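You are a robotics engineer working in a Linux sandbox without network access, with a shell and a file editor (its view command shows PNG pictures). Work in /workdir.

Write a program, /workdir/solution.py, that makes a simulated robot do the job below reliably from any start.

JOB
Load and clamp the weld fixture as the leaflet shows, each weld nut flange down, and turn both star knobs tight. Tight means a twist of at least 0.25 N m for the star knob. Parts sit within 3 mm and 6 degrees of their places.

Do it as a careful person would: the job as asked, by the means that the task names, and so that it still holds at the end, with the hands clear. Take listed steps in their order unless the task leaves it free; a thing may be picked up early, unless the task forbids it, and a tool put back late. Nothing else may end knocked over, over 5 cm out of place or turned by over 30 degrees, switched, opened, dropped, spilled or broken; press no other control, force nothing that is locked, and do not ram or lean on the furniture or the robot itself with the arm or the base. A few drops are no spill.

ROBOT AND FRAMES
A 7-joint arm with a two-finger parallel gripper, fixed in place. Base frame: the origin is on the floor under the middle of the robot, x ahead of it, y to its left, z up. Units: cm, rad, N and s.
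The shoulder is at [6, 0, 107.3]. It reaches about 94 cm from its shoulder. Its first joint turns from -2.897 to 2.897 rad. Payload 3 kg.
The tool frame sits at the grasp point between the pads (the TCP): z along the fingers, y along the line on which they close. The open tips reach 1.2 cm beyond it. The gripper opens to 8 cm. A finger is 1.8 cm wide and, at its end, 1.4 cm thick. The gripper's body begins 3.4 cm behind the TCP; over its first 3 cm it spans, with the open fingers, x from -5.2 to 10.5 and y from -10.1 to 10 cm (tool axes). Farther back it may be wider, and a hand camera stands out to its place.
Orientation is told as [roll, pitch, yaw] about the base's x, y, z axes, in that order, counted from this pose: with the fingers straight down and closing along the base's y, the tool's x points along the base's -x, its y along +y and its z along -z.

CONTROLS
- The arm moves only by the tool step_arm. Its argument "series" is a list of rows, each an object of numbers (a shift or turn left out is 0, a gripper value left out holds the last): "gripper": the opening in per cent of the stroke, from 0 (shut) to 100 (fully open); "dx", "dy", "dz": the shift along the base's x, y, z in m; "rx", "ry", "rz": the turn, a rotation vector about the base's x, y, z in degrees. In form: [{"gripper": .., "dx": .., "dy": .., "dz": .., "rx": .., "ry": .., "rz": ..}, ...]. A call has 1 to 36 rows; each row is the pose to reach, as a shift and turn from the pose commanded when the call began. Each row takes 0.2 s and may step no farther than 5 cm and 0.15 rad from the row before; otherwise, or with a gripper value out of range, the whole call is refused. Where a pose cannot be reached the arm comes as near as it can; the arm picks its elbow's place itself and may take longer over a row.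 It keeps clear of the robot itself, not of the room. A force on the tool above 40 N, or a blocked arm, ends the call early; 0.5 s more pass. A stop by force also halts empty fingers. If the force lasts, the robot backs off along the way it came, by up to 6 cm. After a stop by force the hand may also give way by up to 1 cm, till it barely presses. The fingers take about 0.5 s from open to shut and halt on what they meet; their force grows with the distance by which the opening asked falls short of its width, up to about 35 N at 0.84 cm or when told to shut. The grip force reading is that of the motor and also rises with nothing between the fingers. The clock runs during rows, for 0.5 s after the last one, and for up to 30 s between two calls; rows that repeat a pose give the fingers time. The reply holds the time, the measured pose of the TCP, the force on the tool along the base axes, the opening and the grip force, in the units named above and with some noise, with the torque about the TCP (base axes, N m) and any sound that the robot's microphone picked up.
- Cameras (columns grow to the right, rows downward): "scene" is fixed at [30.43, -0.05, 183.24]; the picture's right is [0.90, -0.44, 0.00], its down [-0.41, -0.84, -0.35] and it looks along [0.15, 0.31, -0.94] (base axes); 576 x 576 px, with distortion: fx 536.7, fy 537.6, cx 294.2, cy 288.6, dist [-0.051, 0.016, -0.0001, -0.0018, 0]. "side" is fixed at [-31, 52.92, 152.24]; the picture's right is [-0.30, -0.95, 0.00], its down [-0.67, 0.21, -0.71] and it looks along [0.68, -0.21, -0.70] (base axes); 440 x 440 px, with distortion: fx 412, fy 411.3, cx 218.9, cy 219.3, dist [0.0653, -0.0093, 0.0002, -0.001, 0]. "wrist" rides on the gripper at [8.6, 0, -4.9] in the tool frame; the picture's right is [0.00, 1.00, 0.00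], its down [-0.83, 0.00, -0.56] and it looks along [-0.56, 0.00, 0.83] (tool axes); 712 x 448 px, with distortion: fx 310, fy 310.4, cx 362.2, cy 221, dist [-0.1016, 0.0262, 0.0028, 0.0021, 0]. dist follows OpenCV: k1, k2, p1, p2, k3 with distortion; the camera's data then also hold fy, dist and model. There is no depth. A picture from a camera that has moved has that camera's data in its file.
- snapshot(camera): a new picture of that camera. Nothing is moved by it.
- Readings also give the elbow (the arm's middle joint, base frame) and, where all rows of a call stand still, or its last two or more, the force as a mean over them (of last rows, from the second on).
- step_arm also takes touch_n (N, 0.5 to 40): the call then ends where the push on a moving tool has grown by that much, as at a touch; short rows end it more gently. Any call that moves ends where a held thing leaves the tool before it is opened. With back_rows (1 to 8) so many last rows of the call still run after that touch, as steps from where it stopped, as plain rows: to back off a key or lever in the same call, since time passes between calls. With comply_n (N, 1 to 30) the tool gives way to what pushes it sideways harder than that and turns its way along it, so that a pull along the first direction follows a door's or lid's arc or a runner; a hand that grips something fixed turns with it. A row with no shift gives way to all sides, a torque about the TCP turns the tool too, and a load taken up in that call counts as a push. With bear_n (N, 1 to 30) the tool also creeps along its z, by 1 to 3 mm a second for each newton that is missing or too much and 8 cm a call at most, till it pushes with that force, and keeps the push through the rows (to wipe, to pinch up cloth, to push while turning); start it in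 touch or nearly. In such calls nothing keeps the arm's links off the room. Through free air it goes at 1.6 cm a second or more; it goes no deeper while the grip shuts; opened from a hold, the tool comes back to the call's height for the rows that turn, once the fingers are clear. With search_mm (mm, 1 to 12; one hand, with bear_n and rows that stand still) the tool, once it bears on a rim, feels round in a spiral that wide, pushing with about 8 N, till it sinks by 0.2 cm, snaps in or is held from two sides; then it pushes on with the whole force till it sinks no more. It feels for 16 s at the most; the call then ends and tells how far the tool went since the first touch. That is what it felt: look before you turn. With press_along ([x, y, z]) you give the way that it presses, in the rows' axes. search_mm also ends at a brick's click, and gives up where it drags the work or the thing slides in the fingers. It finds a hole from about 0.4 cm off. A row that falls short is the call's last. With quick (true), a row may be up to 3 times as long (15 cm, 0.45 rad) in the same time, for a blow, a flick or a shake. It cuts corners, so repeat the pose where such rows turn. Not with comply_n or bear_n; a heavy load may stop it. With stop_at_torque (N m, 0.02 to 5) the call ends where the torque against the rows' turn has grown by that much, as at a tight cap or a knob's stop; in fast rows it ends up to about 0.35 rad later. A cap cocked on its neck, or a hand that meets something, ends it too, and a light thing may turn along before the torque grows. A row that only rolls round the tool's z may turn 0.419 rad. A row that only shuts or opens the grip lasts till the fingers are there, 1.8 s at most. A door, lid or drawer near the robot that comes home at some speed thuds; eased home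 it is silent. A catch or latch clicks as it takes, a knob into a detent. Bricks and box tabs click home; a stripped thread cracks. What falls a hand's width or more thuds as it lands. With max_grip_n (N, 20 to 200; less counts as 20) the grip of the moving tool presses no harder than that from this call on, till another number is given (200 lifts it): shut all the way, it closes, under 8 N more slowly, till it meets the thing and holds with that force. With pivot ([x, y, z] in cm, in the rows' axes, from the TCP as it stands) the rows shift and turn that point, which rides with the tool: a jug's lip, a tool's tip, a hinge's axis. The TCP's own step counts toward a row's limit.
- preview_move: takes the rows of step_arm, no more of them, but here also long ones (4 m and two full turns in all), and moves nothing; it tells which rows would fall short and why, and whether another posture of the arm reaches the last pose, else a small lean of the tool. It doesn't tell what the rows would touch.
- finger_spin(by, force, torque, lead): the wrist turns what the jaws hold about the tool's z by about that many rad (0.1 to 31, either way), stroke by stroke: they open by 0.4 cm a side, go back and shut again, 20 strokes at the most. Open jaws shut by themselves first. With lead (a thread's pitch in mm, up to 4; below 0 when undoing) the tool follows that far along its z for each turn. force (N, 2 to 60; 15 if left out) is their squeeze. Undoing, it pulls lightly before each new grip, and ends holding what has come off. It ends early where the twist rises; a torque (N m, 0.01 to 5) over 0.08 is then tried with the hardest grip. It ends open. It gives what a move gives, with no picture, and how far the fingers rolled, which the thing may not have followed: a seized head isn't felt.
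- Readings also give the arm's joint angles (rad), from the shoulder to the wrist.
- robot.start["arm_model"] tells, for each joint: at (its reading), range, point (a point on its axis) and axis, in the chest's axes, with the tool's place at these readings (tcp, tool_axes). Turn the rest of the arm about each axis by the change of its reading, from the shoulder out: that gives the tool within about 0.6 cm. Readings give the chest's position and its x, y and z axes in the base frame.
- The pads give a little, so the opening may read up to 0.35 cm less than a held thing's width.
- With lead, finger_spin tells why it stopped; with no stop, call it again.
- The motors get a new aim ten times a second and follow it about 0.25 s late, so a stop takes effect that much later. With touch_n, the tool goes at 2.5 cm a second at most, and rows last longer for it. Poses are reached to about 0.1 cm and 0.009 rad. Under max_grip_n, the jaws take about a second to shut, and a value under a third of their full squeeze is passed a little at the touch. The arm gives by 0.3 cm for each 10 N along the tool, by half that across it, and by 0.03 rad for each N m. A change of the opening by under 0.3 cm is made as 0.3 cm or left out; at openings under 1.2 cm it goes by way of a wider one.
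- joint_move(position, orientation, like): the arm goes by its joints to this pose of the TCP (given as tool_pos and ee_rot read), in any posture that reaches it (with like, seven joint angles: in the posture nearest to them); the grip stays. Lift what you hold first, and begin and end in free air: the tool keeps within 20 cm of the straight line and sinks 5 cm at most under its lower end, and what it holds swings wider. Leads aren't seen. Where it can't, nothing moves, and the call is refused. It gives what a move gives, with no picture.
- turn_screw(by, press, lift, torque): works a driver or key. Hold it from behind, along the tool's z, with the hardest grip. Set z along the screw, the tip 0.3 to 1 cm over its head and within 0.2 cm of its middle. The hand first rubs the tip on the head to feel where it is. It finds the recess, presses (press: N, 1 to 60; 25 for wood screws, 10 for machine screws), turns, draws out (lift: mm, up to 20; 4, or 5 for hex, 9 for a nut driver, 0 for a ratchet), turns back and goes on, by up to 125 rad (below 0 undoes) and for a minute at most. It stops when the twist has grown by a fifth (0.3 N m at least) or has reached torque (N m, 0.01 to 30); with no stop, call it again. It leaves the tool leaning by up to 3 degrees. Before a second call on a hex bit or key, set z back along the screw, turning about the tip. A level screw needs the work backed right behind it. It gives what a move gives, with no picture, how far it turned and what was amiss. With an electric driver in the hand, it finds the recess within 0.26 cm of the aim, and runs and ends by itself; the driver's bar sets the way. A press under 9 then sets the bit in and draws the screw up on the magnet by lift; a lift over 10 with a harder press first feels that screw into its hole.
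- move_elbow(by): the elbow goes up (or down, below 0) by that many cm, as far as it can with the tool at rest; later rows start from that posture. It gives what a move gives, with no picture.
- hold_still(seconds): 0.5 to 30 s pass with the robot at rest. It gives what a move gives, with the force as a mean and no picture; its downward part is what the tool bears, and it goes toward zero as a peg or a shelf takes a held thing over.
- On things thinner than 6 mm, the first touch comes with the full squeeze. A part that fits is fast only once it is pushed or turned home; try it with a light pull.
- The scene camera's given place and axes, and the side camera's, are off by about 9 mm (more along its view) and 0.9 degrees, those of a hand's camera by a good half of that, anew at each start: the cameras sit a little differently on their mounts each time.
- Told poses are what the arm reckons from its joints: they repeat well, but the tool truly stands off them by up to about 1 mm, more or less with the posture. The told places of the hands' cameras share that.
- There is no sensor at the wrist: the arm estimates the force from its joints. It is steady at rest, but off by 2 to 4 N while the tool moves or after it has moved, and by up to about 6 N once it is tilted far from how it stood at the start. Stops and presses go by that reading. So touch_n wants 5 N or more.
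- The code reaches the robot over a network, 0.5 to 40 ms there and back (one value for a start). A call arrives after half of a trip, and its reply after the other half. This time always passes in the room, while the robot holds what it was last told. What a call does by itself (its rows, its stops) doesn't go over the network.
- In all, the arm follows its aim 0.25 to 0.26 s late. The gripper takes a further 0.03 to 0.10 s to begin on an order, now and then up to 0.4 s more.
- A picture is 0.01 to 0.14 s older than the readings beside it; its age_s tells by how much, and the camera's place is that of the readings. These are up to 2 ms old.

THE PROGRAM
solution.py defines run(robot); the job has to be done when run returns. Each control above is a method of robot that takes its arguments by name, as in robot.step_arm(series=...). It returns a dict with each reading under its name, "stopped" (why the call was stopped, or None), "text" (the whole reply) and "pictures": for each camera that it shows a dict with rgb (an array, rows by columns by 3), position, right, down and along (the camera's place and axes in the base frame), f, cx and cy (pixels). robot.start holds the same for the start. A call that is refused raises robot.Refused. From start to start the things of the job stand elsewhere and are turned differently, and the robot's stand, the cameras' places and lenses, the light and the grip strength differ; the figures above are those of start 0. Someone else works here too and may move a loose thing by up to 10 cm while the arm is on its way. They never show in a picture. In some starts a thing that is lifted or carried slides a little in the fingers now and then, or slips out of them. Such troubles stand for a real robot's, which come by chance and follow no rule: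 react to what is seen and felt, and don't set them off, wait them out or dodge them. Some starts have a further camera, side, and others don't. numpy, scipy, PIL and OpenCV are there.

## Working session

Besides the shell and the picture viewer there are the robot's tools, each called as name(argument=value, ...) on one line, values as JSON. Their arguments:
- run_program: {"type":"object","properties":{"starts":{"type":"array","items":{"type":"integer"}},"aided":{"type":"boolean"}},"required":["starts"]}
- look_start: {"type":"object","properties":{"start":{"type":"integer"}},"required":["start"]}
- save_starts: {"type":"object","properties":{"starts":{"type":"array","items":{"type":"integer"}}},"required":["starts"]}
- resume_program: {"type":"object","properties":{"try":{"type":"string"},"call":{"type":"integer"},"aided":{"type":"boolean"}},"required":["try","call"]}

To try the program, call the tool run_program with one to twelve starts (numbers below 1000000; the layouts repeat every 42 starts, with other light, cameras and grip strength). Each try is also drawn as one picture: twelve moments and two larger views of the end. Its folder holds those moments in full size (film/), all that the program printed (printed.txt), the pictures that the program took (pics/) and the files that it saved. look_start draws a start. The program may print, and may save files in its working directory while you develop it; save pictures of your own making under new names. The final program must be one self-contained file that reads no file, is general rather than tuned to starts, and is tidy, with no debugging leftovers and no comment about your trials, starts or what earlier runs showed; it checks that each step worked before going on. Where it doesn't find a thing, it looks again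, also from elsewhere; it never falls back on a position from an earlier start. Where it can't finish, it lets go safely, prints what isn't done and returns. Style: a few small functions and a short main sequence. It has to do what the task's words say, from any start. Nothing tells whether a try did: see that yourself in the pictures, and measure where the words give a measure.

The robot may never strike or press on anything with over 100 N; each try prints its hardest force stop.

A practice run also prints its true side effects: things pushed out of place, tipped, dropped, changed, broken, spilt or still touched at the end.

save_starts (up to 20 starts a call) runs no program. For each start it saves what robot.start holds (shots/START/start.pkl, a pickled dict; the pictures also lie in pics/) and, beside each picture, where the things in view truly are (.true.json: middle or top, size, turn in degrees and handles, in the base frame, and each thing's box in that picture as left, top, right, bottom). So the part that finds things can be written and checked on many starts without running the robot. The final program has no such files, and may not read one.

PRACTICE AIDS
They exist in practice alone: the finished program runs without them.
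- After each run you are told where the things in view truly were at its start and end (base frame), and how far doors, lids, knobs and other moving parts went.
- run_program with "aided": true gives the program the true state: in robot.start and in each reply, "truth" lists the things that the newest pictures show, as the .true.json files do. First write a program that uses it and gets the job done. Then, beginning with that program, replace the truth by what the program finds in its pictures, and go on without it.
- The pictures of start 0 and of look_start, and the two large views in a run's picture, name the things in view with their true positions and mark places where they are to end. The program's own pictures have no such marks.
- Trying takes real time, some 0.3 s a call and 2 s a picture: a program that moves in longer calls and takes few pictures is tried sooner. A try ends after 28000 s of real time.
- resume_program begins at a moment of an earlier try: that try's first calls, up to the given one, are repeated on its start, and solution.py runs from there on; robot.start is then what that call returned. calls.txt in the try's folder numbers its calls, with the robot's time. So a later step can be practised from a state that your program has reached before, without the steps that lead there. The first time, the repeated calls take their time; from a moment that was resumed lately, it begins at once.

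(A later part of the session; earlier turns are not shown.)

```bash
cd /workdir && cat src/30_arm.py src/35_plan.py
```

```text
# ---------------------------------------------------------------- the arm

DOWN = pose(turn=(0, PI, 0))        # fingers straight down, closing along y


class Setback(Exception):
    """A step didn't go as it should."""


class Stuck(Exception):
    """The job can't be taken any further."""


def need(ok, otherwise):
    if not ok:
        raise Setback(otherwise)


def bearing(point):
    return np.arctan2(point[1] - SHOULDER[1], point[0] - SHOULDER[0])


def wrist_turn(T):
    """A tool pose's yaw against its bearing, in the range that the last joint covers."""
    M = T @ DOWN
    return (np.arctan2(M[1, 0] - M[0, 1], M[0, 0] + M[1, 1]) - bearing(T[:3, 3]) + 0.75 * PI) % (2 * PI) - 0.75 * PI


def leeway(T):
    """How far the wrist stays inside what the arm can stretch and fold to, with the tool at T (cm)."""
    wrist = apply(T, (0, 0, -20.7)) - SHOULDER
    x, y, z = wrist @ T[:3, :3]
    return min(71.6 - np.hypot(np.hypot(x, y) - 8.8, z), norm(wrist[:2]) - 31)


def outward(T):
    """The level direction from the shoulder to T."""
    return np.array([np.cos(bearing(T[:3, 3])), np.sin(bearing(T[:3, 3])), 0])


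def radius(point):
    return norm((point - SHOULDER)[..., :2], axis=-1)


def between(A, B, step):
    """Tool poses from A to B in a straight line, turning the way that the wrist allows."""
    ends = []
    for T in (A, B):
        yaw = wrist_turn(T) + bearing(T[:3, 3])
        ends.append(np.r_[T[:3, 3], turn_of(T @ DOWN @ spin(-yaw)), yaw])
    change = ends[1] - ends[0]
    n = int(max(norm(change[:3]) / step, norm(change[3:]) / 0.13)) + 1
    return [pose(x[:3], x[3:6]) @ spin(x[6]) @ DOWN for x in np.linspace(*ends, n + 1)[1:]]


def facing(target, distance, yaw, lean):
    """The tool pose from which the hand camera looks at a point; lean makes its view more oblique."""
    T = pose(target) @ spin(yaw) @ pose(turn=(0, -lean, 0)) @ DOWN
    return T @ pose(-apply(LENS, (0, 0, distance)))


class Arm:
    """pose is where the tool is; aim is where it has been told to be, which the rows count from."""

    def __init__(self, robot):
        self.robot, self.mount = robot, np.eye(4)
        self.note(robot.start)
        self.aim = self.pose

    def note(self, reply):
        self.reply, self.opening = reply, reply["gripper_width"]
        self.pose = pose(reply["tool_pos"], Rotation.from_euler("xyz", reply["ee_rot"]).as_rotvec()) @ DOWN

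    @property
    def twisted(self):
        """Whether the shoulder or the wrist has swung far round from the usual posture."""
        return abs(self.reply["joint angles"][2]) > 1.4 or abs(self.reply["joint angles"][4]) > 2.2

    def call(self, control, **arguments):
        try:
            self.note(control(**arguments))
        except self.robot.Refused as refusal:
            raise Setback(f"a move was refused ({refusal})") from None

    def send(self, path, opening=None, **options):
        """One call through the poses; tells whether the tool got to the last one unstopped."""
        steps = [np.r_[(T - self.aim)[:3, 3] / 100, np.degrees(turn_of(T @ inv(self.aim)))] for T in path]
        rows = [dict(zip(("dx", "dy", "dz", "rx", "ry", "rz"), step.tolist())) for step in steps]
        if opening is not None:
            rows[0]["gripper"] = float(np.clip(opening / 8 * 100, 0, 100))
        self.call(self.robot.step_arm, series=rows, **options)
        done = not self.reply["stopped"] and apart(path[-1], self.pose, 5 * np.eye(3)) < 0.7
        self.aim = path[-1] if done and "bear_n" not in options else self.pose
        return done

    def move(self, *goals, opening=None, step=4.0, **options):
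        """Go through the poses in straight lines; tells whether the tool got to the last one unstopped."""
        path = [T for A, B in zip((self.aim, *goals), goals) if not np.allclose(A, B) for T in between(A, B, step)]
        while path:
            turns = np.cumsum([norm(turn_of(B @ inv(A))) for A, B in zip([self.aim] + path, path[:36])])
            n = np.sum(turns < 2.9)
            if not self.send(path[:n], opening, **options):
                return False
            if not options:
                self.aim = between(self.aim, self.pose, norm((self.aim - self.pose)[:3, 3]) / 2.5 + 1e-9)[0]
                if 0.5 < abs(self.reply["joint angles"][2]) < 1.6:
                    self.call(self.robot.move_elbow, by=20)
            path = path[n:]
        return True

    def untwist(self, T):
        """Go by the joints to a pose in free air, ending in the usual posture."""
        log('note untwist', self.reply["joint angles"], self.pose[:3, 3])
        self.call(self.robot.joint_move, position=T[:3, 3].tolist(),
                  orientation=Rotation.from_matrix((T @ DOWN)[:3, :3]).as_euler("xyz").tolist(),
                  like=[float(bearing(T[:3, 3])), 0, 0, 2.2, 0, 1, -float(wrist_turn(T))])
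        log('note untwisted', self.reply["joint angles"], self.pose[:3, 3])
        self.aim = self.pose

    def grip(self, opening, force=200):
        return self.send([self.aim], opening, max_grip_n=force)

    def look(self):
        return View(self.robot.snapshot(camera="wrist")["pictures"]["wrist"], self.mount, self.opening)


# ---------------------------------------------------------------- planning

# Where a part is held for loading: the angle about its axis at which the jaws close (degrees), its width, the TCP.
GRIPS = {
    "pin": [(a, 1.16, (0, 0, 3.5)) for a in range(0, 180, 15)],
    "block": [(90, 2.96, (0, 0, 2.7)), (0, 3.94, (0, 0, 2.7))],
    "pillar": [(90, 3.56, (0, 0, 1.75))],
    "doubler": [(90, 4.16, (0, 0, 1.7)), (0, 6, (0, 0, 1.5))],
    "nut": [(a, 1.72, (0, 0, 1.5)) for a in (30, 90, 150)],
    "bracket": [(90, 4.16, (0, 0, 1.5)), (0, 3.4, (0, 0, 1.5))],
    "cleat": [(0, 3.6, (0, -0.7, 1.5))],
    "strap": [(0, 2, (0, y, 1.5)) for y in (-1.1, -0.3, -1.9)],
    "knob": [(a, 3.4, (0, 0, 2)) for a in (30, 90, 150)],
}
KNOB_CLEAR = 4.6                    # the opening at which the jaws pass a knob's lobes
# Directions in the tool's frame that may be up when a part is let go, by lean and by roll.
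TILTS = np.array([[(np.sin(lean) * np.cos(roll), np.sin(roll), -np.cos(lean) * np.cos(roll))
                   for lean in np.arange(-6, 17) / 10] for roll in np.arange(-3, 4) / 10])


@dataclass(eq=False)
class Grasp:
    tool: np.ndarray                # the tool's pose in the part's frame as the jaws come
    held: np.ndarray                # the part's pose in the tool's frame once they have shut
    width: float
    opening: float
    cost: float


class Space:
    """Tells how near the hand, and what it holds, come to the things."""

    def __init__(self, things):
        clouds = [apply(thing.pose, thing.shape.skin) for thing in things]
        self.clouds = [(cloud, cloud.min(0) - 2, cloud.max(0) + 2) for cloud in clouds]
        self.fixed = [thing for thing in things if not thing.loose]

    def buried(self, T, shape):
        """The share of a shape's skin that would lie inside fixed things, were it a little over T."""
        points = apply(rise(0.15) @ T, shape.skin)
        return sum(thing.shape.holds(apply(inv(thing.pose), points)).mean() for thing in self.fixed)

    def gap(self, T, boxes):
        """The least distance of boxes that ride on T to any thing (2 cm at the most) or, tripled, to the bench."""
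        middles, halves = boxes.mean(1), (boxes[:, 1] - boxes[:, 0]) / 2
        centres, spans = apply(T, middles), halves @ abs(T[:3, :3].T)
        least = min(2, 3 * ((centres - spans)[:, 2].min() - BENCH))
        for cloud, low, high in self.clouds:
            near = np.all((centres + spans > low) & (centres - spans < high), axis=1)
            points = (cloud - T[:3, 3]) @ T[:3, :3] if near.any() else None
            for middle, half in zip(middles[near], halves[near]):
                least = min(least, np.sqrt((np.square((abs(points - middle) - half).clip(0)) @ np.ones(3)).min()))
        return least

    def room(self, path, opening, held=None):
        """The least gap along the tool poses."""
        least, hand = 2, hand_boxes(opening)
        for T in reversed(path):
            least = min(least, self.gap(T, hand), self.gap(T @ held.pose, held.shape.bounds) if held else 2)
            if least <= 0:
                break
        return least


def lifted(T, height):
    """The tool pose raised within the plane between its jaws."""
    return pose(height * (UP - T[2, 1] * T[:3, 1])) @ T


def above(T, height):
    """Tool poses from so much higher down to T."""
    return [lifted(T, h) for h in np.linspace(height, 0, int(height) + 1)]


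def lean_of(T):
    return np.arccos(np.clip(-T[2, 2], -1, 1))


def strain(T):
    """How far the tool leans out past the forearm, which is apt to flip the wrist."""
    return max(T[:3, 2] @ outward(T) - max(radius(T[:3, 3]) - 35, 5) / 80, 0)


def usable(T, strained=0):
    """Whether the arm's joints allow a tool pose."""
    return -1.9 < wrist_turn(T) < 3.5 and strain(T) <= strained and leeway(T) > 0 and leeway(lifted(T, 5)) > 0


def square_grasps(kind):
    """The grasps by which a part is loaded; a pin may be taken at a slant."""
    leans = np.arange(-5, 6) / 10 if kind == "pin" else [0]
    for (angle, width, point), side, lean, play in itertools.product(GRIPS[kind], SIDES, leans, (1.2, 0.6)):
        tool = pose(point) @ spin(np.radians(angle + 90 * side)) @ pose(turn=(0, lean, 0)) @ DOWN
        cost = 3 * abs(lean) + (1.2 - play) / 2 + 0.3 * norm((SHAPES[kind].middle - point)[:2])
        yield Grasp(tool, inv(tool), width, width + play, cost)


def between_jaws(skin, T):
    """The points, in the tool's frame, that the jaws sweep as they shut."""
    points = (skin - T[:3, 3]) @ T[:3, :3]
    return points[(abs(points[:, 0]) < 1.05) & (points[:, 2] < 1.3)]


def bite(points, askew):
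    """How far inside their rims the pads meet the points, as they come and once shut, and how broadly (cm)."""
    def depth(points):
        return np.minimum(0.92 - abs(points[:, 0]), 1.2 - points[:, 2])

    left, right = (points[s * points[:, 1] > np.max(s * points[:, 1]) - 0.04] for s in SIDES)
    opposite = norm(left[:, None, ::2] - right[:, ::2], axis=2) < 0.2
    coming = min(depth(side @ askew[:3, :3]).max() for side in (left, right))
    shut = np.max(opposite * np.minimum(depth(left)[:, None], depth(right)))
    return min(coming, shut), min(np.ptp(side, axis=0).max() for side in (left, right))


def rough_grasp(thing, skin, square, askew, play):
    """A grasp for a part however it lies, or None. Jaws that come askew square the part up as they shut."""
    square = rise(max(0, BENCH + 0.2 - apply(square @ askew, hand_corners(3))[:, 2].min())) @ square
    points = between_jaws(skin, square)
    if not len(points):
        return None
    width, centre = np.ptp(points[:, 1]), (0, (points[:, 1].min() + points[:, 1].max()) / 2, 0)
    square, (hold, breadth) = square @ pose(centre), bite(points - centre, askew)
    opening = 2 * abs(between_jaws(skin, square @ askew)[:, 1]).max(initial=0) + play
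    if hold < 0.22 or not width + 0.8 * play < opening < 7.9 or not usable(square @ askew, 0.6):
        return None
    roll, _, yaw = abs(turn_of(askew))
    off_middle = norm(apply(inv(square), thing.middle)[::2] - (0, 0.3))
    swing = yaw * (0.3 if PERIOD[thing.kind] < 2 else 0.4 * thing.shape.radius) + 2 * yaw ** 2
    cost = (0.6 * lean_of(square) + 8 * strain(square @ askew) + 4 * roll + swing
            + 0.3 * off_middle + 2.5 * max(0.7 - hold, 0) + 1.5 * (breadth < 0.7))
    return Grasp(inv(thing.pose) @ square @ askew, inv(square) @ thing.pose, width, opening, cost)


def random_holds(thing, skin):
    """Tool poses that are square to a part, each with a turn by which the jaws come askew."""
    axes = [spin(a)[:3, 0] for a in np.arange(0, 2 * PI - 0.01, min(PERIOD[thing.kind], PI) / 2)] + [UP, -UP]
    axes = np.array(axes) @ thing.pose[:3, :3].T
    odds = np.exp(-4 * abs(axes[:, 2])) * (np.ptp(skin @ axes.T, axis=0) < 7.6) * (abs(axes[:, 2]) < 0.9) + 1e-9
    for y in CHANCE.choice(axes, 14000, p=odds / odds.sum()):
        x, square = np.cross(UP, y) / np.hypot(*y[:2]), pose(CHANCE.choice(skin))
        square[:3, :3] = np.c_[x, y, np.cross(x, y)]
        lean, *shift = CHANCE.uniform((-0.6, -0.6, 0, -0.8), (1, 0.6, 0, 0.8))
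        askew = CHANCE.normal(0, (0.16, 0, 0.45)) * CHANCE.choice((0, 0.5, 1))
        yield square @ pose(turn=(0, lean, 0)) @ pose(shift), pose(turn=askew)


def nearby_holds(thing, grasp):
    square, askew = thing.pose @ inv(grasp.held), turn_of(grasp.held @ grasp.tool)
    for x, z, lean, roll, yaw in CHANCE.normal(0, (0.2, 0.15, 0.06, 0.02, 0.05), (150, 5)):
        yield square @ pose((x, 0, z), (0, lean, 0)), pose(turn=askew + (roll, 0, yaw))


def plan_release(held, width):
    """How to tilt the hand so that the held part, let go on the bench, ends most nearly upright.

    Gives the cost of that, the direction of the tool that is then up, and the part's once it is at rest.
    """
    ups = TILTS @ held.pose[:3, :3]
    ends = held.shape.settled(ups)
    part, hand = (np.min(TILTS @ points.T, axis=2)
                  for points in (apply(held.pose, held.shape.corners), hand_corners(width + 0.7)))
    tilt, drop = np.arccos(ends[..., 2]), (part - hand + 0.2).clip(0)
    cost = (4 * np.maximum(tilt, gaussian_filter(tilt, 1.5, mode="nearest")) + drop + drop ** 2 / 2
            + norm(ups - ends, axis=2) + abs(TILTS) @ (0.3, 1, 0))
    best = np.unravel_index(cost.argmin(), cost.shape)
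    return cost[best], TILTS[best], ends[best]


def best_picks(thing, options, space, least, count):
    """Of (cost, grasp, target) options, so many that do best once tight gaps and jams count as a cost."""
    best, rooms, itself = [], {}, Space([thing])
    for cost, grasp, target in sorted(options, key=lambda option: option[0]):
        limit = best[-1][0] if len(best) == count else np.inf
        if cost > limit:
            break
        if grasp not in rooms:
            way = above(thing.pose @ grasp.tool, 5)
            rooms[grasp] = space.room(way, grasp.opening) if itself.room(way, grasp.opening) > 0.05 else 0
        cost += 3 * max(0.6 - rooms[grasp], 0)
        if rooms[grasp] > least and cost < limit:
            room = 2 if target is None else space.room(above(target @ grasp.tool, 5), grasp.width + 0.3)
            jam = space.buried(thing.pose @ grasp.tool @ grasp.held, thing.shape) - space.buried(thing.pose, thing.shape)
            if room > 0.03:
                best.append((cost + max(0.5 - room, 0) + np.clip(100 * jam, 0, 3), grasp, target))
                best = sorted(best, key=lambda option: option[0])[:count]
    return [option[1:] for option in best]


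def plan_load(thing, goal, space, now):
    """A grasp that takes a part from where it lies to its goal, and the goal as turned to suit it."""
    options = []
    targets = [goal @ spin(a) for a in np.arange(0, 2 * PI - 0.01, max(PERIOD[thing.kind], PI / 6))]
    for grasp in square_grasps(thing.kind):
        pick = thing.pose @ grasp.tool
        if lean_of(pick) < 0.8 and abs(pick[2, 1]) < 0.3 and usable(pick):
            for target in targets:
                put = target @ grasp.tool
                turns = np.abs(np.diff([wrist_turn(T) for T in (now, pick, put)])).sum()
                if usable(put):
                    options.append((grasp.cost + lean_of(pick) + 0.03 * turns, grasp, target))
    return next(iter(best_picks(thing, options, space, 0.1, 1)), (None, None))


def plan_fetch(thing, space, play):
    """A grasp that gets a part out of where it lies, and lets it be set down as nearly upright as may be."""
    skin, best = apply(thing.pose, thing.shape.skin), []
    holds = random_holds(thing, skin)
    for count in (12, 6, 3, 1):
        grasps = best + [grasp for hold in holds if (grasp := rough_grasp(thing, skin, *hold, play))]
        options = [(g.cost + plan_release(Thing(thing.kind, g.held), g.width)[0], g, None) for g in grasps]
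        best = [grasp for grasp, _ in best_picks(thing, options, space, play / 7 - 0.02, count)]
        holds = [hold for grasp in best for hold in nearby_holds(thing, grasp)]
    return best[0] if best else None


def way_out(T):
    """The poses through which the open hand backs off from T."""
    back = T @ rise(-3)
    return [back, rise(max(0, 5 - (back - T)[2, 3])) @ back]


def handy(thing, goal, space, now):
    """Whether a part lies so that it can be loaded or, if on its side, be stood up by leaning the hand over."""
    x, y, z = thing.pose[:3, 2]
    if z > 0.99:
        return plan_load(thing, goal, space, now)[0] is not None
    return abs(z) > 0.7 or usable(pose(thing.middle, (0, 0, np.arctan2(-y, -x))) @ pose(turn=(0, -0.4, 0)) @ DOWN)


def plan_rest(held, width, now, spots, clearances, space, goal, on_bench):
    """The tool pose in which to let the held part go: where it can be loaded from, or has room to be turned on."""
    _, up, end = plan_release(held, width)
    shape, tool = held.shape, tipping(DOWN[:3, :3] @ up, UP) @ DOWN
    tool = standing(tool, np.vstack([apply(held.pose, shape.corners), hand_corners(width + 0.7) - 0.2 * up]))
    over = standing(tool @ held.pose, box(*shape.bounds[0].T), 0.6)
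    middle = pose(apply(over, shape.middle))
    rest = standing(middle @ tipping(over[:3, :3] @ end, UP) @ inv(middle) @ over, shape.corners)
    costs = norm(spots - now[:3, 3], axis=1) - 6 * clearances.clip(0, 5 if rest[2, 2] > 0.99 and over[2, 2] > 0.95 else 12)
    yaw_now = wrist_turn(now) + bearing(now[:3, 3])
    for _, x, y, yaw in sorted((cost + 4 * abs(yaw - yaw_now), *spot[:2], yaw)
                               for cost, spot in zip(costs, spots) for yaw in np.arange(-8, 11) / 2):
        place = pose((x, y, 0), (0, 0, yaw))
        T = place @ tool
        if (usable(T) and on_bench(apply(place @ rest, shape.corners)) and space.gap(place @ over, shape.bounds) > 1.5
                and space.room(above(T, 5) + way_out(T), width + 0.7) > 0.55):
            if all(handy(Thing(held.kind, place @ spin(a) @ rest), goal, space, T) for a in (0, -0.3, 0.3)):
                return T
    return None


def plan_strokes(held, goal, space, ways):
    """Of so many ways round to hold a knob on its stud, the one with most room for strokes, and their length (rad)."""
    def worth(option):
        path = [option[0] @ spin(-a) @ inv(held.pose) for a in np.linspace(0, option[1], 13)]
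        if not all(map(usable, path)) or wrist_turn(path[0]) < wrist_turn(path[-1]):
            return -9
        return min(space.room(path, KNOB_CLEAR), 0.2) + 0.04 * option[1] - 0.005 * abs(wrist_turn(path[6]) - 0.8)

    return max(((goal @ spin(2 * PI * k / ways), n * PI / 3) for k in range(ways) for n in (1, 2)), key=worth)


def plan_route(start, goal, space, opening, held):
    """Poses that lead from start to goal, as low and as straight as the things allow."""
    room = min(0.9, 0.9 * space.room([start, goal], opening, held))
    reach = min(0, leeway(start), leeway(goal)) - 0.1
    ways = itertools.product((0, 1.5, 3, 5, 8, 12, 18, 26), (0, 8, 18, -10), (0, 8, 18, -10), (False, True))
    for lift, *pulls, sloping in sorted(ways, key=lambda way: np.abs(way) @ (3, 1, 1, 3)):
        up, over = (rise(lift + (0 if sloping else max(start[2, 3], goal[2, 3]) - T[2, 3])) @ T for T in (start, goal))
        route = [up, pose(-pulls[0] * outward(up)) @ up, pose(-pulls[1] * outward(over)) @ over, over, goal]
        path = [T for A, B in zip([start] + route, route) for T in between(A, B, 2)]
        if all(leeway(T) > reach for T in path) and space.room(path, opening, held) >= room:
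            return route
    return None
```

```bash
cd /workdir && cat src/20_vision.py src/25_find.py src/90_dev.py
```

```text
# ---------------------------------------------------------------- pictures

LENS = np.array([[0, -0.8275, -0.5614, 8.6], [1, 0, 0, 0], [0, -0.5614, 0.8275, -4.9], [0, 0, 0, 1]])


class View:
    """A picture with its camera. mount is how the camera truly sits against its told pose."""

    def __init__(self, picture, mount=np.eye(4), opening=None):
        self.told = np.eye(4)
        self.told[:3] = np.transpose([picture[k] for k in ("right", "down", "along", "position")])
        self.camera = self.told @ mount
        self.tool = self.told @ inv(LENS)
        self.focal = np.array([picture["f"], picture.get("fy", picture["f"])])
        self.centre = np.array([picture["cx"], picture["cy"]])
        self.dist = np.array(picture.get("dist", np.zeros(5)), float)
        self.rgb = picture["rgb"].astype(np.float32)
        self.tone = cv2.GaussianBlur(np.sqrt(self.rgb + 8), (0, 0), 0.6)
        self.free = np.pad(np.ones(np.subtract(self.rgb.shape[:2], 8), np.uint8), 4)
        for corners in [] if opening is None else hand_boxes(opening)[:4]:
            self.paint(self.free, [apply(self.tool, box(*corners.T))], 0)

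    def project(self, points):
        p = apply(inv(self.camera), points)
        x, y = (p[:, :2] / p[:, 2:].clip(0.5)).clip(-1.8, 1.8).T
        k1, k2, p1, p2, k3 = self.dist
        r = x * x + y * y
        gain = 1 + r * (k1 + r * (k2 + r * k3))
        return np.c_[x * gain + 2 * p1 * x * y + p2 * (r + 2 * x * x),
                     y * gain + 2 * p2 * x * y + p1 * (r + 2 * y * y)] * self.focal + self.centre

    def on_level(self, pixels, z):
        """Where the pixels' rays meet the level z."""
        bent = (np.reshape(pixels, (-1, 1, 2)) - self.centre) / self.focal
        rays = np.insert(cv2.undistortPoints(bent, np.eye(3), self.dist)[:, 0], 2, 1, axis=1)
        rays, eye = rays @ self.camera[:3, :3].T, self.camera[:3, 3]
        return eye + rays * (z - eye[2]) / rays[:, 2:].clip(None, -0.01)

    def paint(self, mask, solids, value=1):
        for points in solids:
            cv2.fillConvexPoly(mask, cv2.convexHull(self.project(points).round().astype(np.int32)), value)
        return mask

    def shows(self, points):
        return lookup(self.free, self.project(points)) > 0

    def edges(self, shape, T, others=()):
        """The shape's edges that the picture can show, in the base frame: points, directions, lengths."""
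        eye = self.camera[:3, 3]
        e = shape.outline(apply(inv(T), eye))
        points = apply(T, e[:, :3])
        keep = self.shows(points)
        for other in others:
            back = inv(other.pose)
            keep[keep] = ~other.shape.hides(apply(back, points[keep]), apply(back, eye))
        return points[keep], e[keep, 3:6] @ T[:3, :3].T, e[keep, 12]

    @cached_property
    def colours(self):
        """Which pixels have each of the parts' colours, judged against the bench."""
        r, g, b = np.moveaxis(np.log(cv2.GaussianBlur(self.rgb, (0, 0), 1) + 6), 2, 0)
        bench = (abs(r - g) < 0.2) & (b - g < -0.03) & (b - g > -0.4) & (g > 4) & (self.free > 0)
        red, blue, light = (c - np.median(c[bench]) if bench.any() else c for c in (r - g, b - g, g))
        return {"steel": (red > -0.48) & (red < 0.05) & ((blue - red > 0.14) | (light < -1) | (g > 5.52)),
                "brass": blue < -0.25, "copper": (red > 0.2) & (red < 0.62) & (blue > -0.42) & (blue < 0.05),
                "red": (red > 0.6) & (blue > -0.4), "bench": (abs(red) < 0.1) & (abs(blue) < 0.1) & (r < 5.54),
                "teal": (r - g < -0.4) & (b - g > -0.08) & (b - g < 0.32) & (g > 3.5)}

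    @cached_property
    def edge_maps(self):
        """For eight directions, how well each pixel lies on an edge that faces that way."""
        gx, gy = (cv2.Sobel(self.tone, -1, *d, scale=1 / 8) for d in ((1, 0), (0, 1)))
        slopes = [norm(gx * np.cos(a) + gy * np.sin(a), axis=2) for a in np.arange(8, dtype=np.float32) * PI / 8]
        return [cv2.GaussianBlur((slopes[k] - slopes[k - 4]).clip(0, 0.8) * self.free, (0, 0), 1.3) for k in range(8)]

    def edge_offsets(self, pixels, normals, blur):
        """How far along each normal the nearest clear edge lies (px), and how clear it is (0 to 1)."""
        steps = np.arange(-int(6 * blur) - 4, int(6 * blur) + 5) / 2
        at = (pixels[:, None] + steps[:, None] * normals[:, None]).astype(np.float32)
        line = cv2.remap(self.tone, at, None, cv2.INTER_CUBIC, borderMode=cv2.BORDER_REPLICATE)
        slope = norm(line[:, 2:] - line[:, :-2], axis=2)
        before, here, after, steps = slope[:, :-2], slope[:, 1:-1], slope[:, 2:], steps[2:-2]
        peaks = here * ((here > before) & (here >= after))
        best = np.arange(len(at)), np.argmax(peaks.clip(0, 2) * np.exp(-0.5 * (steps / blur) ** 2), axis=1)
        bend = (before + after - 2 * here)[best].clip(None, -1e-3)
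        offsets = steps[best[1]] + ((before - after)[best] / bend / 4).clip(-0.3, 0.3)
        return offsets, (peaks[best] - 0.2).clip(0, 1)


def lookup(image, pixels):
    """The image's values at the pixels; 0 outside it."""
    u, v = np.moveaxis(np.round(pixels).astype(int), -1, 0)
    height, width = image.shape[:2]
    return image[v.clip(0, height - 1), u.clip(0, width - 1)] * ((u >= 0) & (u < width) & (v >= 0) & (v < height))


def normals_in(view, points, directions):
    """The edges' pixels, their normals, and the pixels per cm along them."""
    pixels = view.project(points)
    along = (view.project(points + 0.01 * directions) - pixels) * 100
    scale = norm(along, axis=1) + 1e-6
    return pixels, along[:, ::-1] * [-1, 1] / scale[:, None], scale


def fit(views, shape, start, slack, others=(), axes=np.eye(4), blurs=(3, 3, 2, 1.5, 1, 1)):
    """Move a shape till its edges meet those in the pictures; gives the pose and the share of edges met.

    slack is how far it may be expected to shift (cm) and turn (rad), along the given axes.
    """
    frame = pose(apply(start, shape.middle), turn_of(axes))
    state, T, stiffness = np.zeros(6), start, 1 / np.square(slack)
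    for blur in blurs:
        A, b, met, total = np.diag(stiffness), -stiffness * state, 0, 1
        for view in views:
            points, directions, lengths = view.edges(shape, T, others)
            if len(points) < 12:
                continue
            pixels, normals, scale = normals_in(view, points, directions)
            offsets, clear = view.edge_offsets(pixels, normals, blur)
            size = (lengths * scale).clip(0, 4) / 4
            weight = size * clear / (1 + (offsets / (0.6 * blur)) ** 2) / blur ** 2
            arms = points - apply(T, shape.middle)
            moves = [*frame[:3, :3].T, *[np.cross(axis, arms) for axis in frame[:3, :3].T]]
            J = 1e3 * np.array([np.sum((view.project(points + 1e-3 * m) - pixels) * normals, axis=1) for m in moves])
            A, b = A + J * weight @ J.T, b + J * weight @ offsets
            met, total = met + np.sum(size * clear * np.exp(-0.5 * offsets ** 2)), total + size.sum()
        state = state + np.linalg.solve(A, b)
        T = frame @ pose(state[:3], state[3:]) @ inv(frame) @ start
    return T, met / total


def slide(views, shape, T, reach, others=(), heights=(0,)):
    """Shift a shape by up to reach (cm), and by one of the heights, to where its edges match best.

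    Gives the match and the pose.
    """
    steps = np.linspace(-reach, reach, 2 * int(reach / 0.1) + 1)
    shifts = np.stack(np.meshgrid(steps, steps, heights), axis=-1).reshape(-1, 3)
    total = -1e-6 * norm(shifts, axis=1)
    for view in views:
        points, directions, lengths = view.edges(shape, T, others)
        if len(points) < 12:
            continue
        pixels, normals, scale = normals_in(view, points, directions)
        bins = np.round(np.arctan2(normals[:, 1], normals[:, 0]) * 8 / PI).astype(int) % 8
        moves = shifts @ (view.project(points.mean(0) + np.eye(3)) - view.project(points.mean(0) - np.eye(3))) / 2
        r = np.ceil(abs(moves).max(0)).astype(int)
        match = np.zeros(2 * r[::-1] + 1, np.float32)
        for (u, v), k, weight in zip(pixels, bins, lengths * scale / np.sum(lengths * scale)):
            cv2.scaleAdd(cv2.getRectSubPix(view.edge_maps[k], match.shape[::-1], (u, v)), weight, match, match)
        total += lookup(match, moves + r)
    return total.max(), pose(shifts[total.argmax()]) @ T


def plate_poses(view):
    """The two ways in which the fixture could stand on the largest teal patch within reach."""
    teal = cv2.morphologyEx(view.colours["teal"].astype(np.uint8), cv2.MORPH_OPEN, np.ones((3, 3)))
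    labels = cv2.connectedComponents(cv2.dilate(teal, np.ones((9, 9))))[1][teal > 0]
    if len(labels) < 100:
        return []
    points = view.on_level(np.argwhere(teal)[:, ::-1], BENCH + 1.2)[:, :2]
    near = norm(points - SHOULDER[:2], axis=1) < 85
    if near.sum() < 100:
        return []
    middle, size, angle = cv2.minAreaRect(points[labels == np.bincount(labels[near]).argmax()].astype(np.float32))
    if not 10 < max(size) < 45:
        return []
    yaw = np.radians(angle + 90 * (size[1] > size[0]))
    return [pose((*middle, BENCH), (0, 0, yaw + k * PI)) @ pose((0, -0.4, 0)) for k in (0, 1)]


def calibrate(sightings):
    """The camera's mount and the fixture's pose that agree best with sightings: (view, pose before its camera)."""
    marks = box((-14, -7, 0, 7, 14), (-6, 0, 7), (1, 4))
    shown = [(view, marks[view.shows(apply(view.camera @ seen, marks))], seen) for view, seen in sightings]

    def unpack(x):
        return pose(x[:3], x[3:6]), pose((*x[6:8], BENCH + x[8]), (0, 0, x[9]))

    def errors(x):
        mount, fixture = unpack(x)
        off = [apply(inv(view.told @ mount) @ fixture, points) - apply(seen, points) for view, points, seen in shown]
        return np.r_[np.vstack(off).ravel() / 0.25, x[:3] / 0.4, x[3:6] / 0.012, x[8] / 0.06]

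    first = sightings[0][0].told @ sightings[0][1]
    return unpack(least_squares(errors, np.r_[np.zeros(6), first[:2, 3], 0, turn_of(first)[2]], loss="soft_l1").x)


# ---------------------------------------------------------------- finding things

KINDS = {"steel": ("pillar", "doubler", "cleat", "pin"), "brass": ("strap", "bracket", "nut"),
         "copper": ("block",), "red": ("knob",)}
COLOUR = {kind: colour for colour, kinds in KINDS.items() for kind in kinds}
PERIOD = dict(pillar=PI, doubler=PI, block=PI, nut=PI / 3, knob=PI / 3, pin=PI / 12,
              strap=2 * PI, bracket=2 * PI, cleat=2 * PI)       # turns that leave a part as it was
GRID = np.dstack(np.meshgrid(np.arange(-64, 64, 0.4), np.arange(-36, 36, 0.4), 0)).reshape(-1, 3)
GRID_SIZE = (180, 320)
FLAT = (1, 1, 0.05, 0.005, 0.005, 0.3)                          # the slack of a part that stays as it lies
ASKEW = (1, 1, 0.4, 0.2, 0.2, 0.3)                              # and of one that may lie any way


def covered(view, solids, margin):
    return cv2.dilate(view.paint(np.zeros_like(view.free), solids), np.ones((2 * margin + 1,) * 2)) > 0


def confusing(things, colour, level):
    """The things' solids that could hide a part at this level, or be taken for one of this colour."""
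    return [points for thing in things for k, points in enumerate(thing.solids) if points[:, 2].max() > level
            or COLOUR.get(thing.kind, "steel") == colour and (thing.kind, k) != ("fixture", 0)]


def coloured(views, colour, points, known):
    """Which of the points, all on one level, have the colour where no known thing accounts for it."""
    hits = seen = 0
    for view in views:
        rest = (view.free > 0) & ~covered(view, confusing(known, colour, points[:, 2].max(initial=0) - 0.1), 3)
        pixels = view.project(points)
        hits, seen = hits + lookup(view.colours[colour] & rest, pixels), seen + lookup(rest, pixels)
    return (hits > 0.65 * seen) & (hits >= min(2, len(views)))


def bench_top(views, known):
    """Which cells of the grid round the fixture lie on the bench."""
    cells = coloured(views, "bench", apply(known[0].pose, GRID), known).reshape(GRID_SIZE).astype(np.uint8)
    cells = cv2.morphologyEx(cells, cv2.MORPH_OPEN, np.ones((5, 5)))
    labels = cv2.connectedComponents(cells)[1]
    hull = cv2.convexHull(np.argwhere(labels == np.bincount(labels[cells > 0]).argmax())[:, ::-1])
    return cv2.erode(cv2.fillConvexPoly(np.zeros_like(cells), hull, 1), np.ones((7, 7))).ravel() > 0


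def likeness(views, thing, others):
    """How well a thing's edges and colour match the pictures (0 to 1)."""
    scores = []
    for view in views:
        T, edges = fit([view], thing.shape, thing.pose, (0.1, 0.1, 0.05, 0.005, 0.005, 0.02), others, blurs=(2, 1, 1))
        here, colour = Thing(thing.kind, T).solids, view.colours[COLOUR[thing.kind]]
        rest = (view.free > 0) & ~covered(view, confusing(others, COLOUR[thing.kind], thing.middle[2]), 2)
        inside = np.maximum(colour, 0.7 * ~(view.colours["bench"] | view.colours["teal"]))[covered(view, here, 0) & rest]
        outside = colour[covered(view, here, 7) & ~covered(view, here, 3) & rest]
        fill, spill = (inside.sum() + 7) / (len(inside) + 10), outside.sum() / (len(outside) + 10)
        scores.append(edges * min(fill + 0.1, 1) * (1 - spill))
    return np.mean(scores)


def unexplained(view, known):
    """A copy of the view that is blind along the known things' edges."""
    lines = np.zeros_like(view.free)
    for thing in known:
        u, v = view.project(view.edges(thing.shape, thing.pose)[0]).round().astype(int).T
        lines[v, u] = 1
    rest = copy.copy(view)
    rest.colours, rest.free = view.colours, view.free * (cv2.dilate(lines, np.ones((5, 5))) == 0)
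    rest.edge_maps = [edges * rest.free for edges in view.edge_maps]
    return rest


@cache
def attitudes(kind):
    """Directions of a part that may be up: upright, then those of its other rests, then slanted ones."""
    shape, found = SHAPES[kind], [UP]
    turns = np.array([spin(a)[:3, :3] for a in np.arange(0, 2 * PI - 0.01, PERIOD[kind])])
    slanted = [(spin(k * PI / 4) @ pose(turn=(a, 0, 0)))[:3, 2] for a in (0.45, 0.9, 1.3, 1.75, 2.2, 2.7) for k in range(8)]
    for up in [*shape.settled(-shape.hull[0]), *slanted]:
        if np.max(turns @ up @ np.transpose(found)) < 0.96:
            found.append(up)
    return found


def unsunk(T, shape):
    """The pose, raised where it would have the shape inside the bench."""
    return max(T, standing(T, shape.corners, -0.05), key=lambda T: T[2, 3])


def placings(kind, up, seed, yaw):
    """Poses of a part with one of its directions up and its middle at the seed, turned every way."""
    shape = SHAPES[kind]
    for turn in np.arange(0, PERIOD[kind] if up[2] > 0.99 else 2 * PI, PI if kind == "pillar" else PI / 8):
        for shift in (-9, 0, 9) if kind == "pillar" else (0,):
            T = pose(seed) @ spin(yaw + turn) @ pose((shift, 0, 0)) @ tipping(up, UP) @ pose(-shape.middle)
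            yield unsunk(T, shape)


def lookalikes(thing):
    """The part's pose, and those that are easily taken for it: the pillar looks much the same further along."""
    return [thing.pose @ pose((x, 0, 0)) for x in (np.arange(-9, 10, 1.5) if thing.kind == "pillar" else [0])]


def leading(scored, count):
    return sorted(scored, key=lambda item: -item[0])[:count]


def identify(views, kind, seed, yaw, others, tumbled):
    """The pose in which a part of this kind explains the pictures round the seed best, with its score."""
    shape = SHAPES[kind]

    def matches(up, seed, heights):
        for T in placings(kind, up, seed, yaw):
            floor = (standing(T, shape.corners) - T)[2, 3]
            yield slide(views, shape, T, 1.2 + shape.radius / 4, others, np.unique(np.maximum(heights, floor)))

    def fitted(start, slack, blurs=(3, 2, 1.5, 1)):
        thing = Thing(kind, unsunk(fit(views, shape, start, slack, others, blurs=blurs)[0], shape))
        return likeness(views, thing, others) + 0.015 * (slack is FLAT), thing

    def polished(best):
        for nudge in CHANCE.normal(0, (0.2, 0.2, 0.1, 0.05, 0.05, 0.12), (24, 6)):
            start = pose(best[1].middle + nudge[:3], nudge[3:]) @ pose(-best[1].middle) @ best[1].pose
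            best = max(best, fitted(start, ASKEW, (1.5, 1.5, 1)), key=lambda f: f[0])
        return best

    found = [fitted(T, FLAT) for _, T in leading(matches(UP, (*seed[:2], BENCH), [0]), 5)]
    if tumbled or kind == "pin":
        starts = [start for up in attitudes(kind) for start in leading(matches(up, seed, np.arange(-9, 10) / 4), 3)]
        askew = [fitted(T, ASKEW) for _, T in leading(starts, 20)]
        found += [polished(best) for best in leading(askew, 2) if best[0] > 0.25]
    found += [fitted(slide(views, shape, T, 0.8, others)[1], FLAT) for T in lookalikes(leading(found, 1)[0][1])]
    return leading(found, 1)[0]


def thickest(cells, untried, least):
    """Which cells make up the ridge of the thickest patch."""
    mask = cv2.morphologyEx(cells.reshape(GRID_SIZE).astype(np.uint8), cv2.MORPH_CLOSE, np.ones((5, 5)))
    depth = cv2.distanceTransform(mask * untried.reshape(GRID_SIZE), cv2.DIST_L2, 5)
    labels = cv2.connectedComponents((depth > max(0.7 * depth.max(), least)).astype(np.uint8))[1].ravel()
    return (labels == labels[depth.argmax()]) & (labels > 0)


def find_parts(views, known, wanted, area, tumbled=False):
    """Look for parts of the wanted kinds in the area's cells, among what the known things don't explain."""
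    found, wanted = [], list(wanted)
    for height, colour in itertools.product((0.6, 1.8, 3.2, 4.8) if tumbled else (0.6, 1.8, 3.2), KINDS):
        points, todo, untried = apply(known[0].pose @ rise(height), GRID), area.copy(), area.copy()
        for _ in range(16):
            kinds = [kind for kind in KINDS[colour] if kind in wanted]
            if not kinds:
                break
            todo[todo] = coloured(views, colour, points[todo], known + found)
            ridge = thickest(todo, untried, 1.2 if height < 3 else 0.5)
            if not ridge.any():
                break
            seed = points[ridge].mean(0)
            untried &= ~ridge & (norm(points - seed, axis=1) > 1.2)
            along = np.linalg.svd(points[ridge] - seed, full_matrices=False)[2][0]
            around = seed + box((-2.5, 2.5), (-2.5, 2.5), (0, 2))
            near = sorted(views, key=lambda v: norm(v.camera[:3, 3] - seed) - 80 * v.shows(around).mean())[:3]
            others = [thing for thing in known + found if norm(thing.middle - seed) < thing.shape.radius + 18]
            near = [unexplained(view, others) for view in [v for v in near if v.shows([seed])[0]] or near]
            c = [identify(near, kind, seed, np.arctan2(along[1], along[0]), others, tumbled) for kind in kinds]
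            score, thing = max(c, key=lambda f: f[0])
            if score > 0.45 and Space(others).gap(thing.pose, thing.shape.bounds) < 1.5:
                found.append(thing)
                wanted.remove(thing.kind)
            log('seed', colour, apply(inv(known[0].pose), seed), thing.kind, score, thing.middle, np.degrees(np.arccos(thing.pose[2, 2])))
    return found


def find_leaflet(views, fixture):
    shape = SHAPES["leaflet"]
    starts = [slide(views[:1], shape, fixture.pose @ pose((x, y, 0), (0, 0, yaw)), 3, [fixture])
              for x in range(-20, 21, 4) for y in range(8, 29, 4) for yaw in (-0.09, 0, 0.09)]
    fits = [fit(views, shape, T, (3, 3, 0.05, 0.002, 0.002, 0.1), [fixture], blurs=(6, 3, 2, 1.5))
            for _, T in leading(starts, 8)]
    return Thing("leaflet", max(fits, key=lambda f: f[1])[0], loose=False)


import pickle
def _f(x):
    if isinstance(x, (float, np.floating)): return f'{x:.2f}'
    if isinstance(x, np.ndarray) or (isinstance(x, (list, tuple)) and x and isinstance(x[0], (int, float, np.floating))): return '[' + ' '.join(f'{v:.2f}' for v in np.ravel(x)) + ']'
    return str(x)
_N = [0, 0]
def log(*a):
    open('log.txt', 'a').write(f'{_N[0]}/{_N[1]} ' + ' '.join(map(_f, a)) + '\n')
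def mark(station, *a):
    log('=====', *a, 't', station.arm.reply['t'], 'q', station.arm.reply.get('joint angles'))
    pickle.dump(dict(mount=station.arm.mount, top=np.packbits(station.top), things=[(t.kind, t.pose, t.loose) for t in station.things]), open(f'state_{_N[0]}.pkl', 'wb'))
class Spy:
    def __init__(s, r): s.r, s.start, s.calls, s.Refused = r, r.start, [], r.Refused
    def __getattr__(s, name):
        def f(**k):
            o = getattr(s.r, name)(**k); _N[0] += 1; _N[1] += name == 'snapshot'
            s.calls.append((_N[0], name, k, {a: b for a, b in o.items() if a != 'pictures'}))
            return o
        return f
_run = run
def run(robot):
    spy = Spy(robot)
    try: _run(spy)
    finally: pickle.dump(spy.calls, open('calls.pkl', 'wb'))

DROPS = {}      # kind -> list of (fraction of the way to the seat, lean, roll, height), or 'random'
_insert = insert
def insert(station, target):
    todo = DROPS.get(station.held.kind)
    if todo:
        arm = station.arm
        spec = todo.pop(0)
        if spec is not None:
            rng = np.random.default_rng(int(arm.reply['t'] * 10) + DROPS.get('seed', 0))
            f, tilt = spec
            for _ in range(50):
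                hover = rise(BENCH + 8.2 - target[2, 3]) @ target @ inv(station.held.pose)
                way = between(arm.pose, hover, 0.3)
                T = way[int(rng.uniform(*f) * (len(way) - 1))]
                T = pose((*rng.normal(0, 0.4, 2), 0)) @ rise(hover[2, 3] - T[2, 3]) @ T @ pose(turn=(rng.normal(0, tilt / 3), rng.uniform(-0.5, 1) * tilt, 0))
                if usable(T) and Space(station.things).room([T], 8, station.held) > 0.8: break
            station.travel(T)
            arm.send([T, T], 8)
            log('note dropped on purpose', station.held.kind, (inv(station.fixture.pose) @ T)[:3, 3])
            raise Setback('dropped on purpose')
    return _insert(station, target)
LAST = 'knob'
_load = load
def load(station, kind, *a):
    order = list(STEPS)
    if order.index(kind) > order.index(LAST): raise Stuck('end of test')
    return _load(station, kind, *a)
_tighten = tighten
def tighten(station, target, stroke):
    if not DROPS.get('abort'): return _tighten(station, target, stroke)
    n, arm = [DROPS['abort'].pop(0)], station.arm
    def send(path, opening=None, **o):
        if 'stop_at_torque' in o:
            n[0] -= 1
            if n[0] < 0:
                del arm.send
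                raise Setback('aborted for a test')
        return Arm.send(arm, path, opening, **o)
    arm.send = send
    return _tighten(station, target, stroke)
```

```bash
cd /workdir && cat tfind.py rep.py ed.py; ls runs | tail -12; ls runs/031_start42 | head -40
```

```text
"""replay the reviews of runs against the truth"""
import sys,re,time,glob,lib
from dev import *
from rep import NAME,num
from lib import *
KIND={v:k for k,v in NAME.items()}
def cases(run,ALL=False):
    R=Run(run); kind=None; seen=[]
    for l in R.log:
        w=l.split()
        if len(w)<2: continue
        if w[1]=='=====': kind=w[2]
        if w[1]=='review':
            k=int(w[0].split('/')[1]); p=np.array(num(l)[:3]); S=R.state(k)
            tr={}
            for j in (k-2,k-1,k):
                for t in R.truth(j):
                    if t['name'] in KIND: tr[(t['name'],*np.round(t['centre']))]=t
            ts=list(tr.values())
            known=[t for t in S['things'] if not t.loose or norm((t.middle-p)[:2])>22 or any(KIND[u['name']]==t.kind and norm(u['centre']-t.middle)<.5 for u in ts)]
            new=[u for u in ts if KIND[u['name']]==kind and norm((u['centre']-p)[:2])<18 and not any(t.kind==kind and norm(u['centre']-t.middle)<.7 for t in known[3:])]
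            if len(new)!=1 or (not ALL and any(norm(np.subtract(new[0]["centre"],c))<.4 for c in seen)): continue
            seen.append(new[0]['centre'])
            yield R,k,p,S,known,kind,new[0]
def one(R,k,p,S,known,kind,u,verbose=False):
    F=known[0].pose; views=[R.view(j) for j in (k-2,k-1,k)]; L=[]
    lib.log=lambda *a: L.append(a) if a[0]=='seed' else None
    area=S['top']&(norm((apply(F,GRID)-p)[:,:2],axis=1)<22); t0=time.time()
    f=find_parts(views,known,[kind],area,kind)
    at=apply(inv(F),u['centre']).round(1); sc=[round(float(a[4]),2) for a in L]
    if f: e=norm(f[0].middle-u['centre']); tl=np.degrees(np.arccos(f[0].pose[2,2])); res=f'e{e:.2f} t{tl:.0f}/{u["tilt"]}'+(' WRONG' if e>.35 or abs(tl-u['tilt'])>7 else '')
    else: res=f'MISSED t{u["tilt"]}'
    print(R.d[5:],k,kind,at.tolist(),res,sc,f'{time.time()-t0:.0f}s',flush=True)
    return views,f,L
if __name__=='__main__':
  for a in sys.argv[1:]:
    a,*ks=re.split("[:,]",a)
    for d in sorted(glob.glob(f'runs/{a}_*' if '_' not in a else f'runs/{a}')):
        for c in cases(d[5:],bool(ks)):
            if ks and str(c[1]) not in ks: continue
            if ks or c[6]['tilt']>4 or c[6]['centre'][2]>74.4+SHAPES[c[5]].middle[2]: one(*c)
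"""rep.py RUN... : the unusual lines of the logs, with the truth at reviews"""
import sys,glob,re,pickle,numpy as np
NAME=dict(pin='pilot pin',block='backing block',pillar='hinge pillar',doubler='hinge doubler',nut='weld nut',bracket='door stay bracket',cleat='angle cleat',strap='clamp strap',knob='star knob')
num=lambda s:[float(x) for x in re.findall(r'-?\d+\.\d+',s)]
for r in sys.argv[1:] if __name__=="__main__" else []:
  for d in sorted(glob.glob(f'runs/{r}_*' if '_' not in r else f'runs/{r}')):
    L=open(d+'/log.txt').read().splitlines(); print('##',d,L[-1].split()[0],open(d+'/printed.txt').read().strip().splitlines()[-1][:70]); head=None; began=False; last=''; margin=0
    try: calls={c[0]:c for c in pickle.load(open(d+'/calls.pkl','rb'))}
    except Exception: calls={}
    def truth(n,kind):
        c=[calls[i][3]['truth'] for i in range(n,0,-1) if i in calls and 'truth' in calls[i][3]][:1]
        return [t for t in (c[0] if c else []) if t['name']==NAME[kind]]
    for l in L:
        if not re.match(r'\d+/\d+ ',l): continue
        w=l.split(); k=w[1]; v=num(l); n=int(l.split('/')[0]); out=None
        if k=='=====': head=w[0]+' '+w[2]; kind=w[2]; began=True; continue
        if k=='SETBACK' and 'purpose' not in l: out='! '+re.split(r' \d',l.split('SETBACK ')[1])[0]+f' @{v[1]:.0f},{v[2]:.0f},{v[3]:.0f}'
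        if k=='note': out=f'DROP @{v[0]:.0f},{v[1]:.0f}' if 'purpose' in l else ' '.join(w[2:])
        if k=='gone': out='gone '+w[2]
        if k=='fetch': out=f'fetch up{v[3]:.1f} c{v[4]:.1f}' if v[3]<.99 or v[4]>1.3 or v[2]>.3 else None
        if k=='mount' and 'missing []' not in l: out=l.split('missing')[1]
        if k=='seed' and began:
            kk=l.split('] ')[1].split()[0]; ts=truth(n,kk); t=min(ts,key=lambda t:np.linalg.norm(np.array(t['centre'])-v[4:7])) if ts else None
            e=np.linalg.norm(np.array(t['centre'])-v[4:7]) if t else -1
            if v[3]<.45: out=f'(no {v[3]:.2f})'
            elif v[3]<.6 or v[7]>6 or v[2]>1 or e>.35 or (t and abs(t['tilt']-v[7])>6): out=f'saw {kk} {v[3]:.2f} @{v[0]:.0f},{v[1]:.0f},{v[6]-74:.1f} t{v[7]:.0f} m{margin}'+(f' WRONG e{e:.2f} t{t["tilt"]}' if t and (e>.35 or abs(t['tilt']-v[7])>7) else '')
        if k=='review' and 'missing []' not in l:
            out='MISSING'+l.split('missing')[1]
            if began: out+=' '.join(f" true{t['centre']} t{t['tilt']}" for t in truth(n,kind) if np.hypot(t['centre'][0]-v[0],t['centre'][1]-v[1])<8)
        if k=='refit' and (v[6]<0.5 or np.hypot(*v[:2])>0.35): out=f'refit {np.hypot(*v[:2]):.1f} s{v[6]}'
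        if k=='inhand' and (v[8]>v[3]+0.17 or v[3]<0.5): out=f'inhand {v[3]} slid {v[4:9]}'
        if k=='check' and (v[6]<0.55 or np.linalg.norm(v[:3])>0.24): out='check '+' '.join(w[2:])
        if k=='grip' and len(v)>2 and abs(v[0]-v[1])>0.25: out=f'grip {v[0]}/{v[1]}'
        if k=='margin' and began: margin=v[0]
        if k=='stroke' and w[2] not in('0','17','18','19','20'): out='stroke '+' '.join(w[2:4])
        if out and out!=last:
            if head: print('\n '+head+':',end=''); head=None
            print(' ['+w[0].split('/')[1]+']'+out,end=';'); last=out
    print()
def sub(f,a,b):
    f=[g for g in __import__('glob').glob('src/*.py') if f in g][0]
    s=open(f).read(); assert s.count(a)==1,(f,a,s.count(a)); open(f,'w').write(s.replace(a,b))
029_start62
029_start67
029_start73
029_start74
029_start82
029_start83
030_start56
031_start42
031_start43
031_start44
031_start45
031_start46
calls.pkl
calls.txt
film
film.png
log.txt
pics
printed.txt
solution.py
state_128.pkl
state_173.pkl
state_232.pkl
state_262.pkl
state_31.pkl
state_319.pkl
state_367.pkl
state_379.pkl
state_407.pkl
state_435.pkl
state_492.pkl
state_522.pkl
state_552.pkl
state_98.pkl
```

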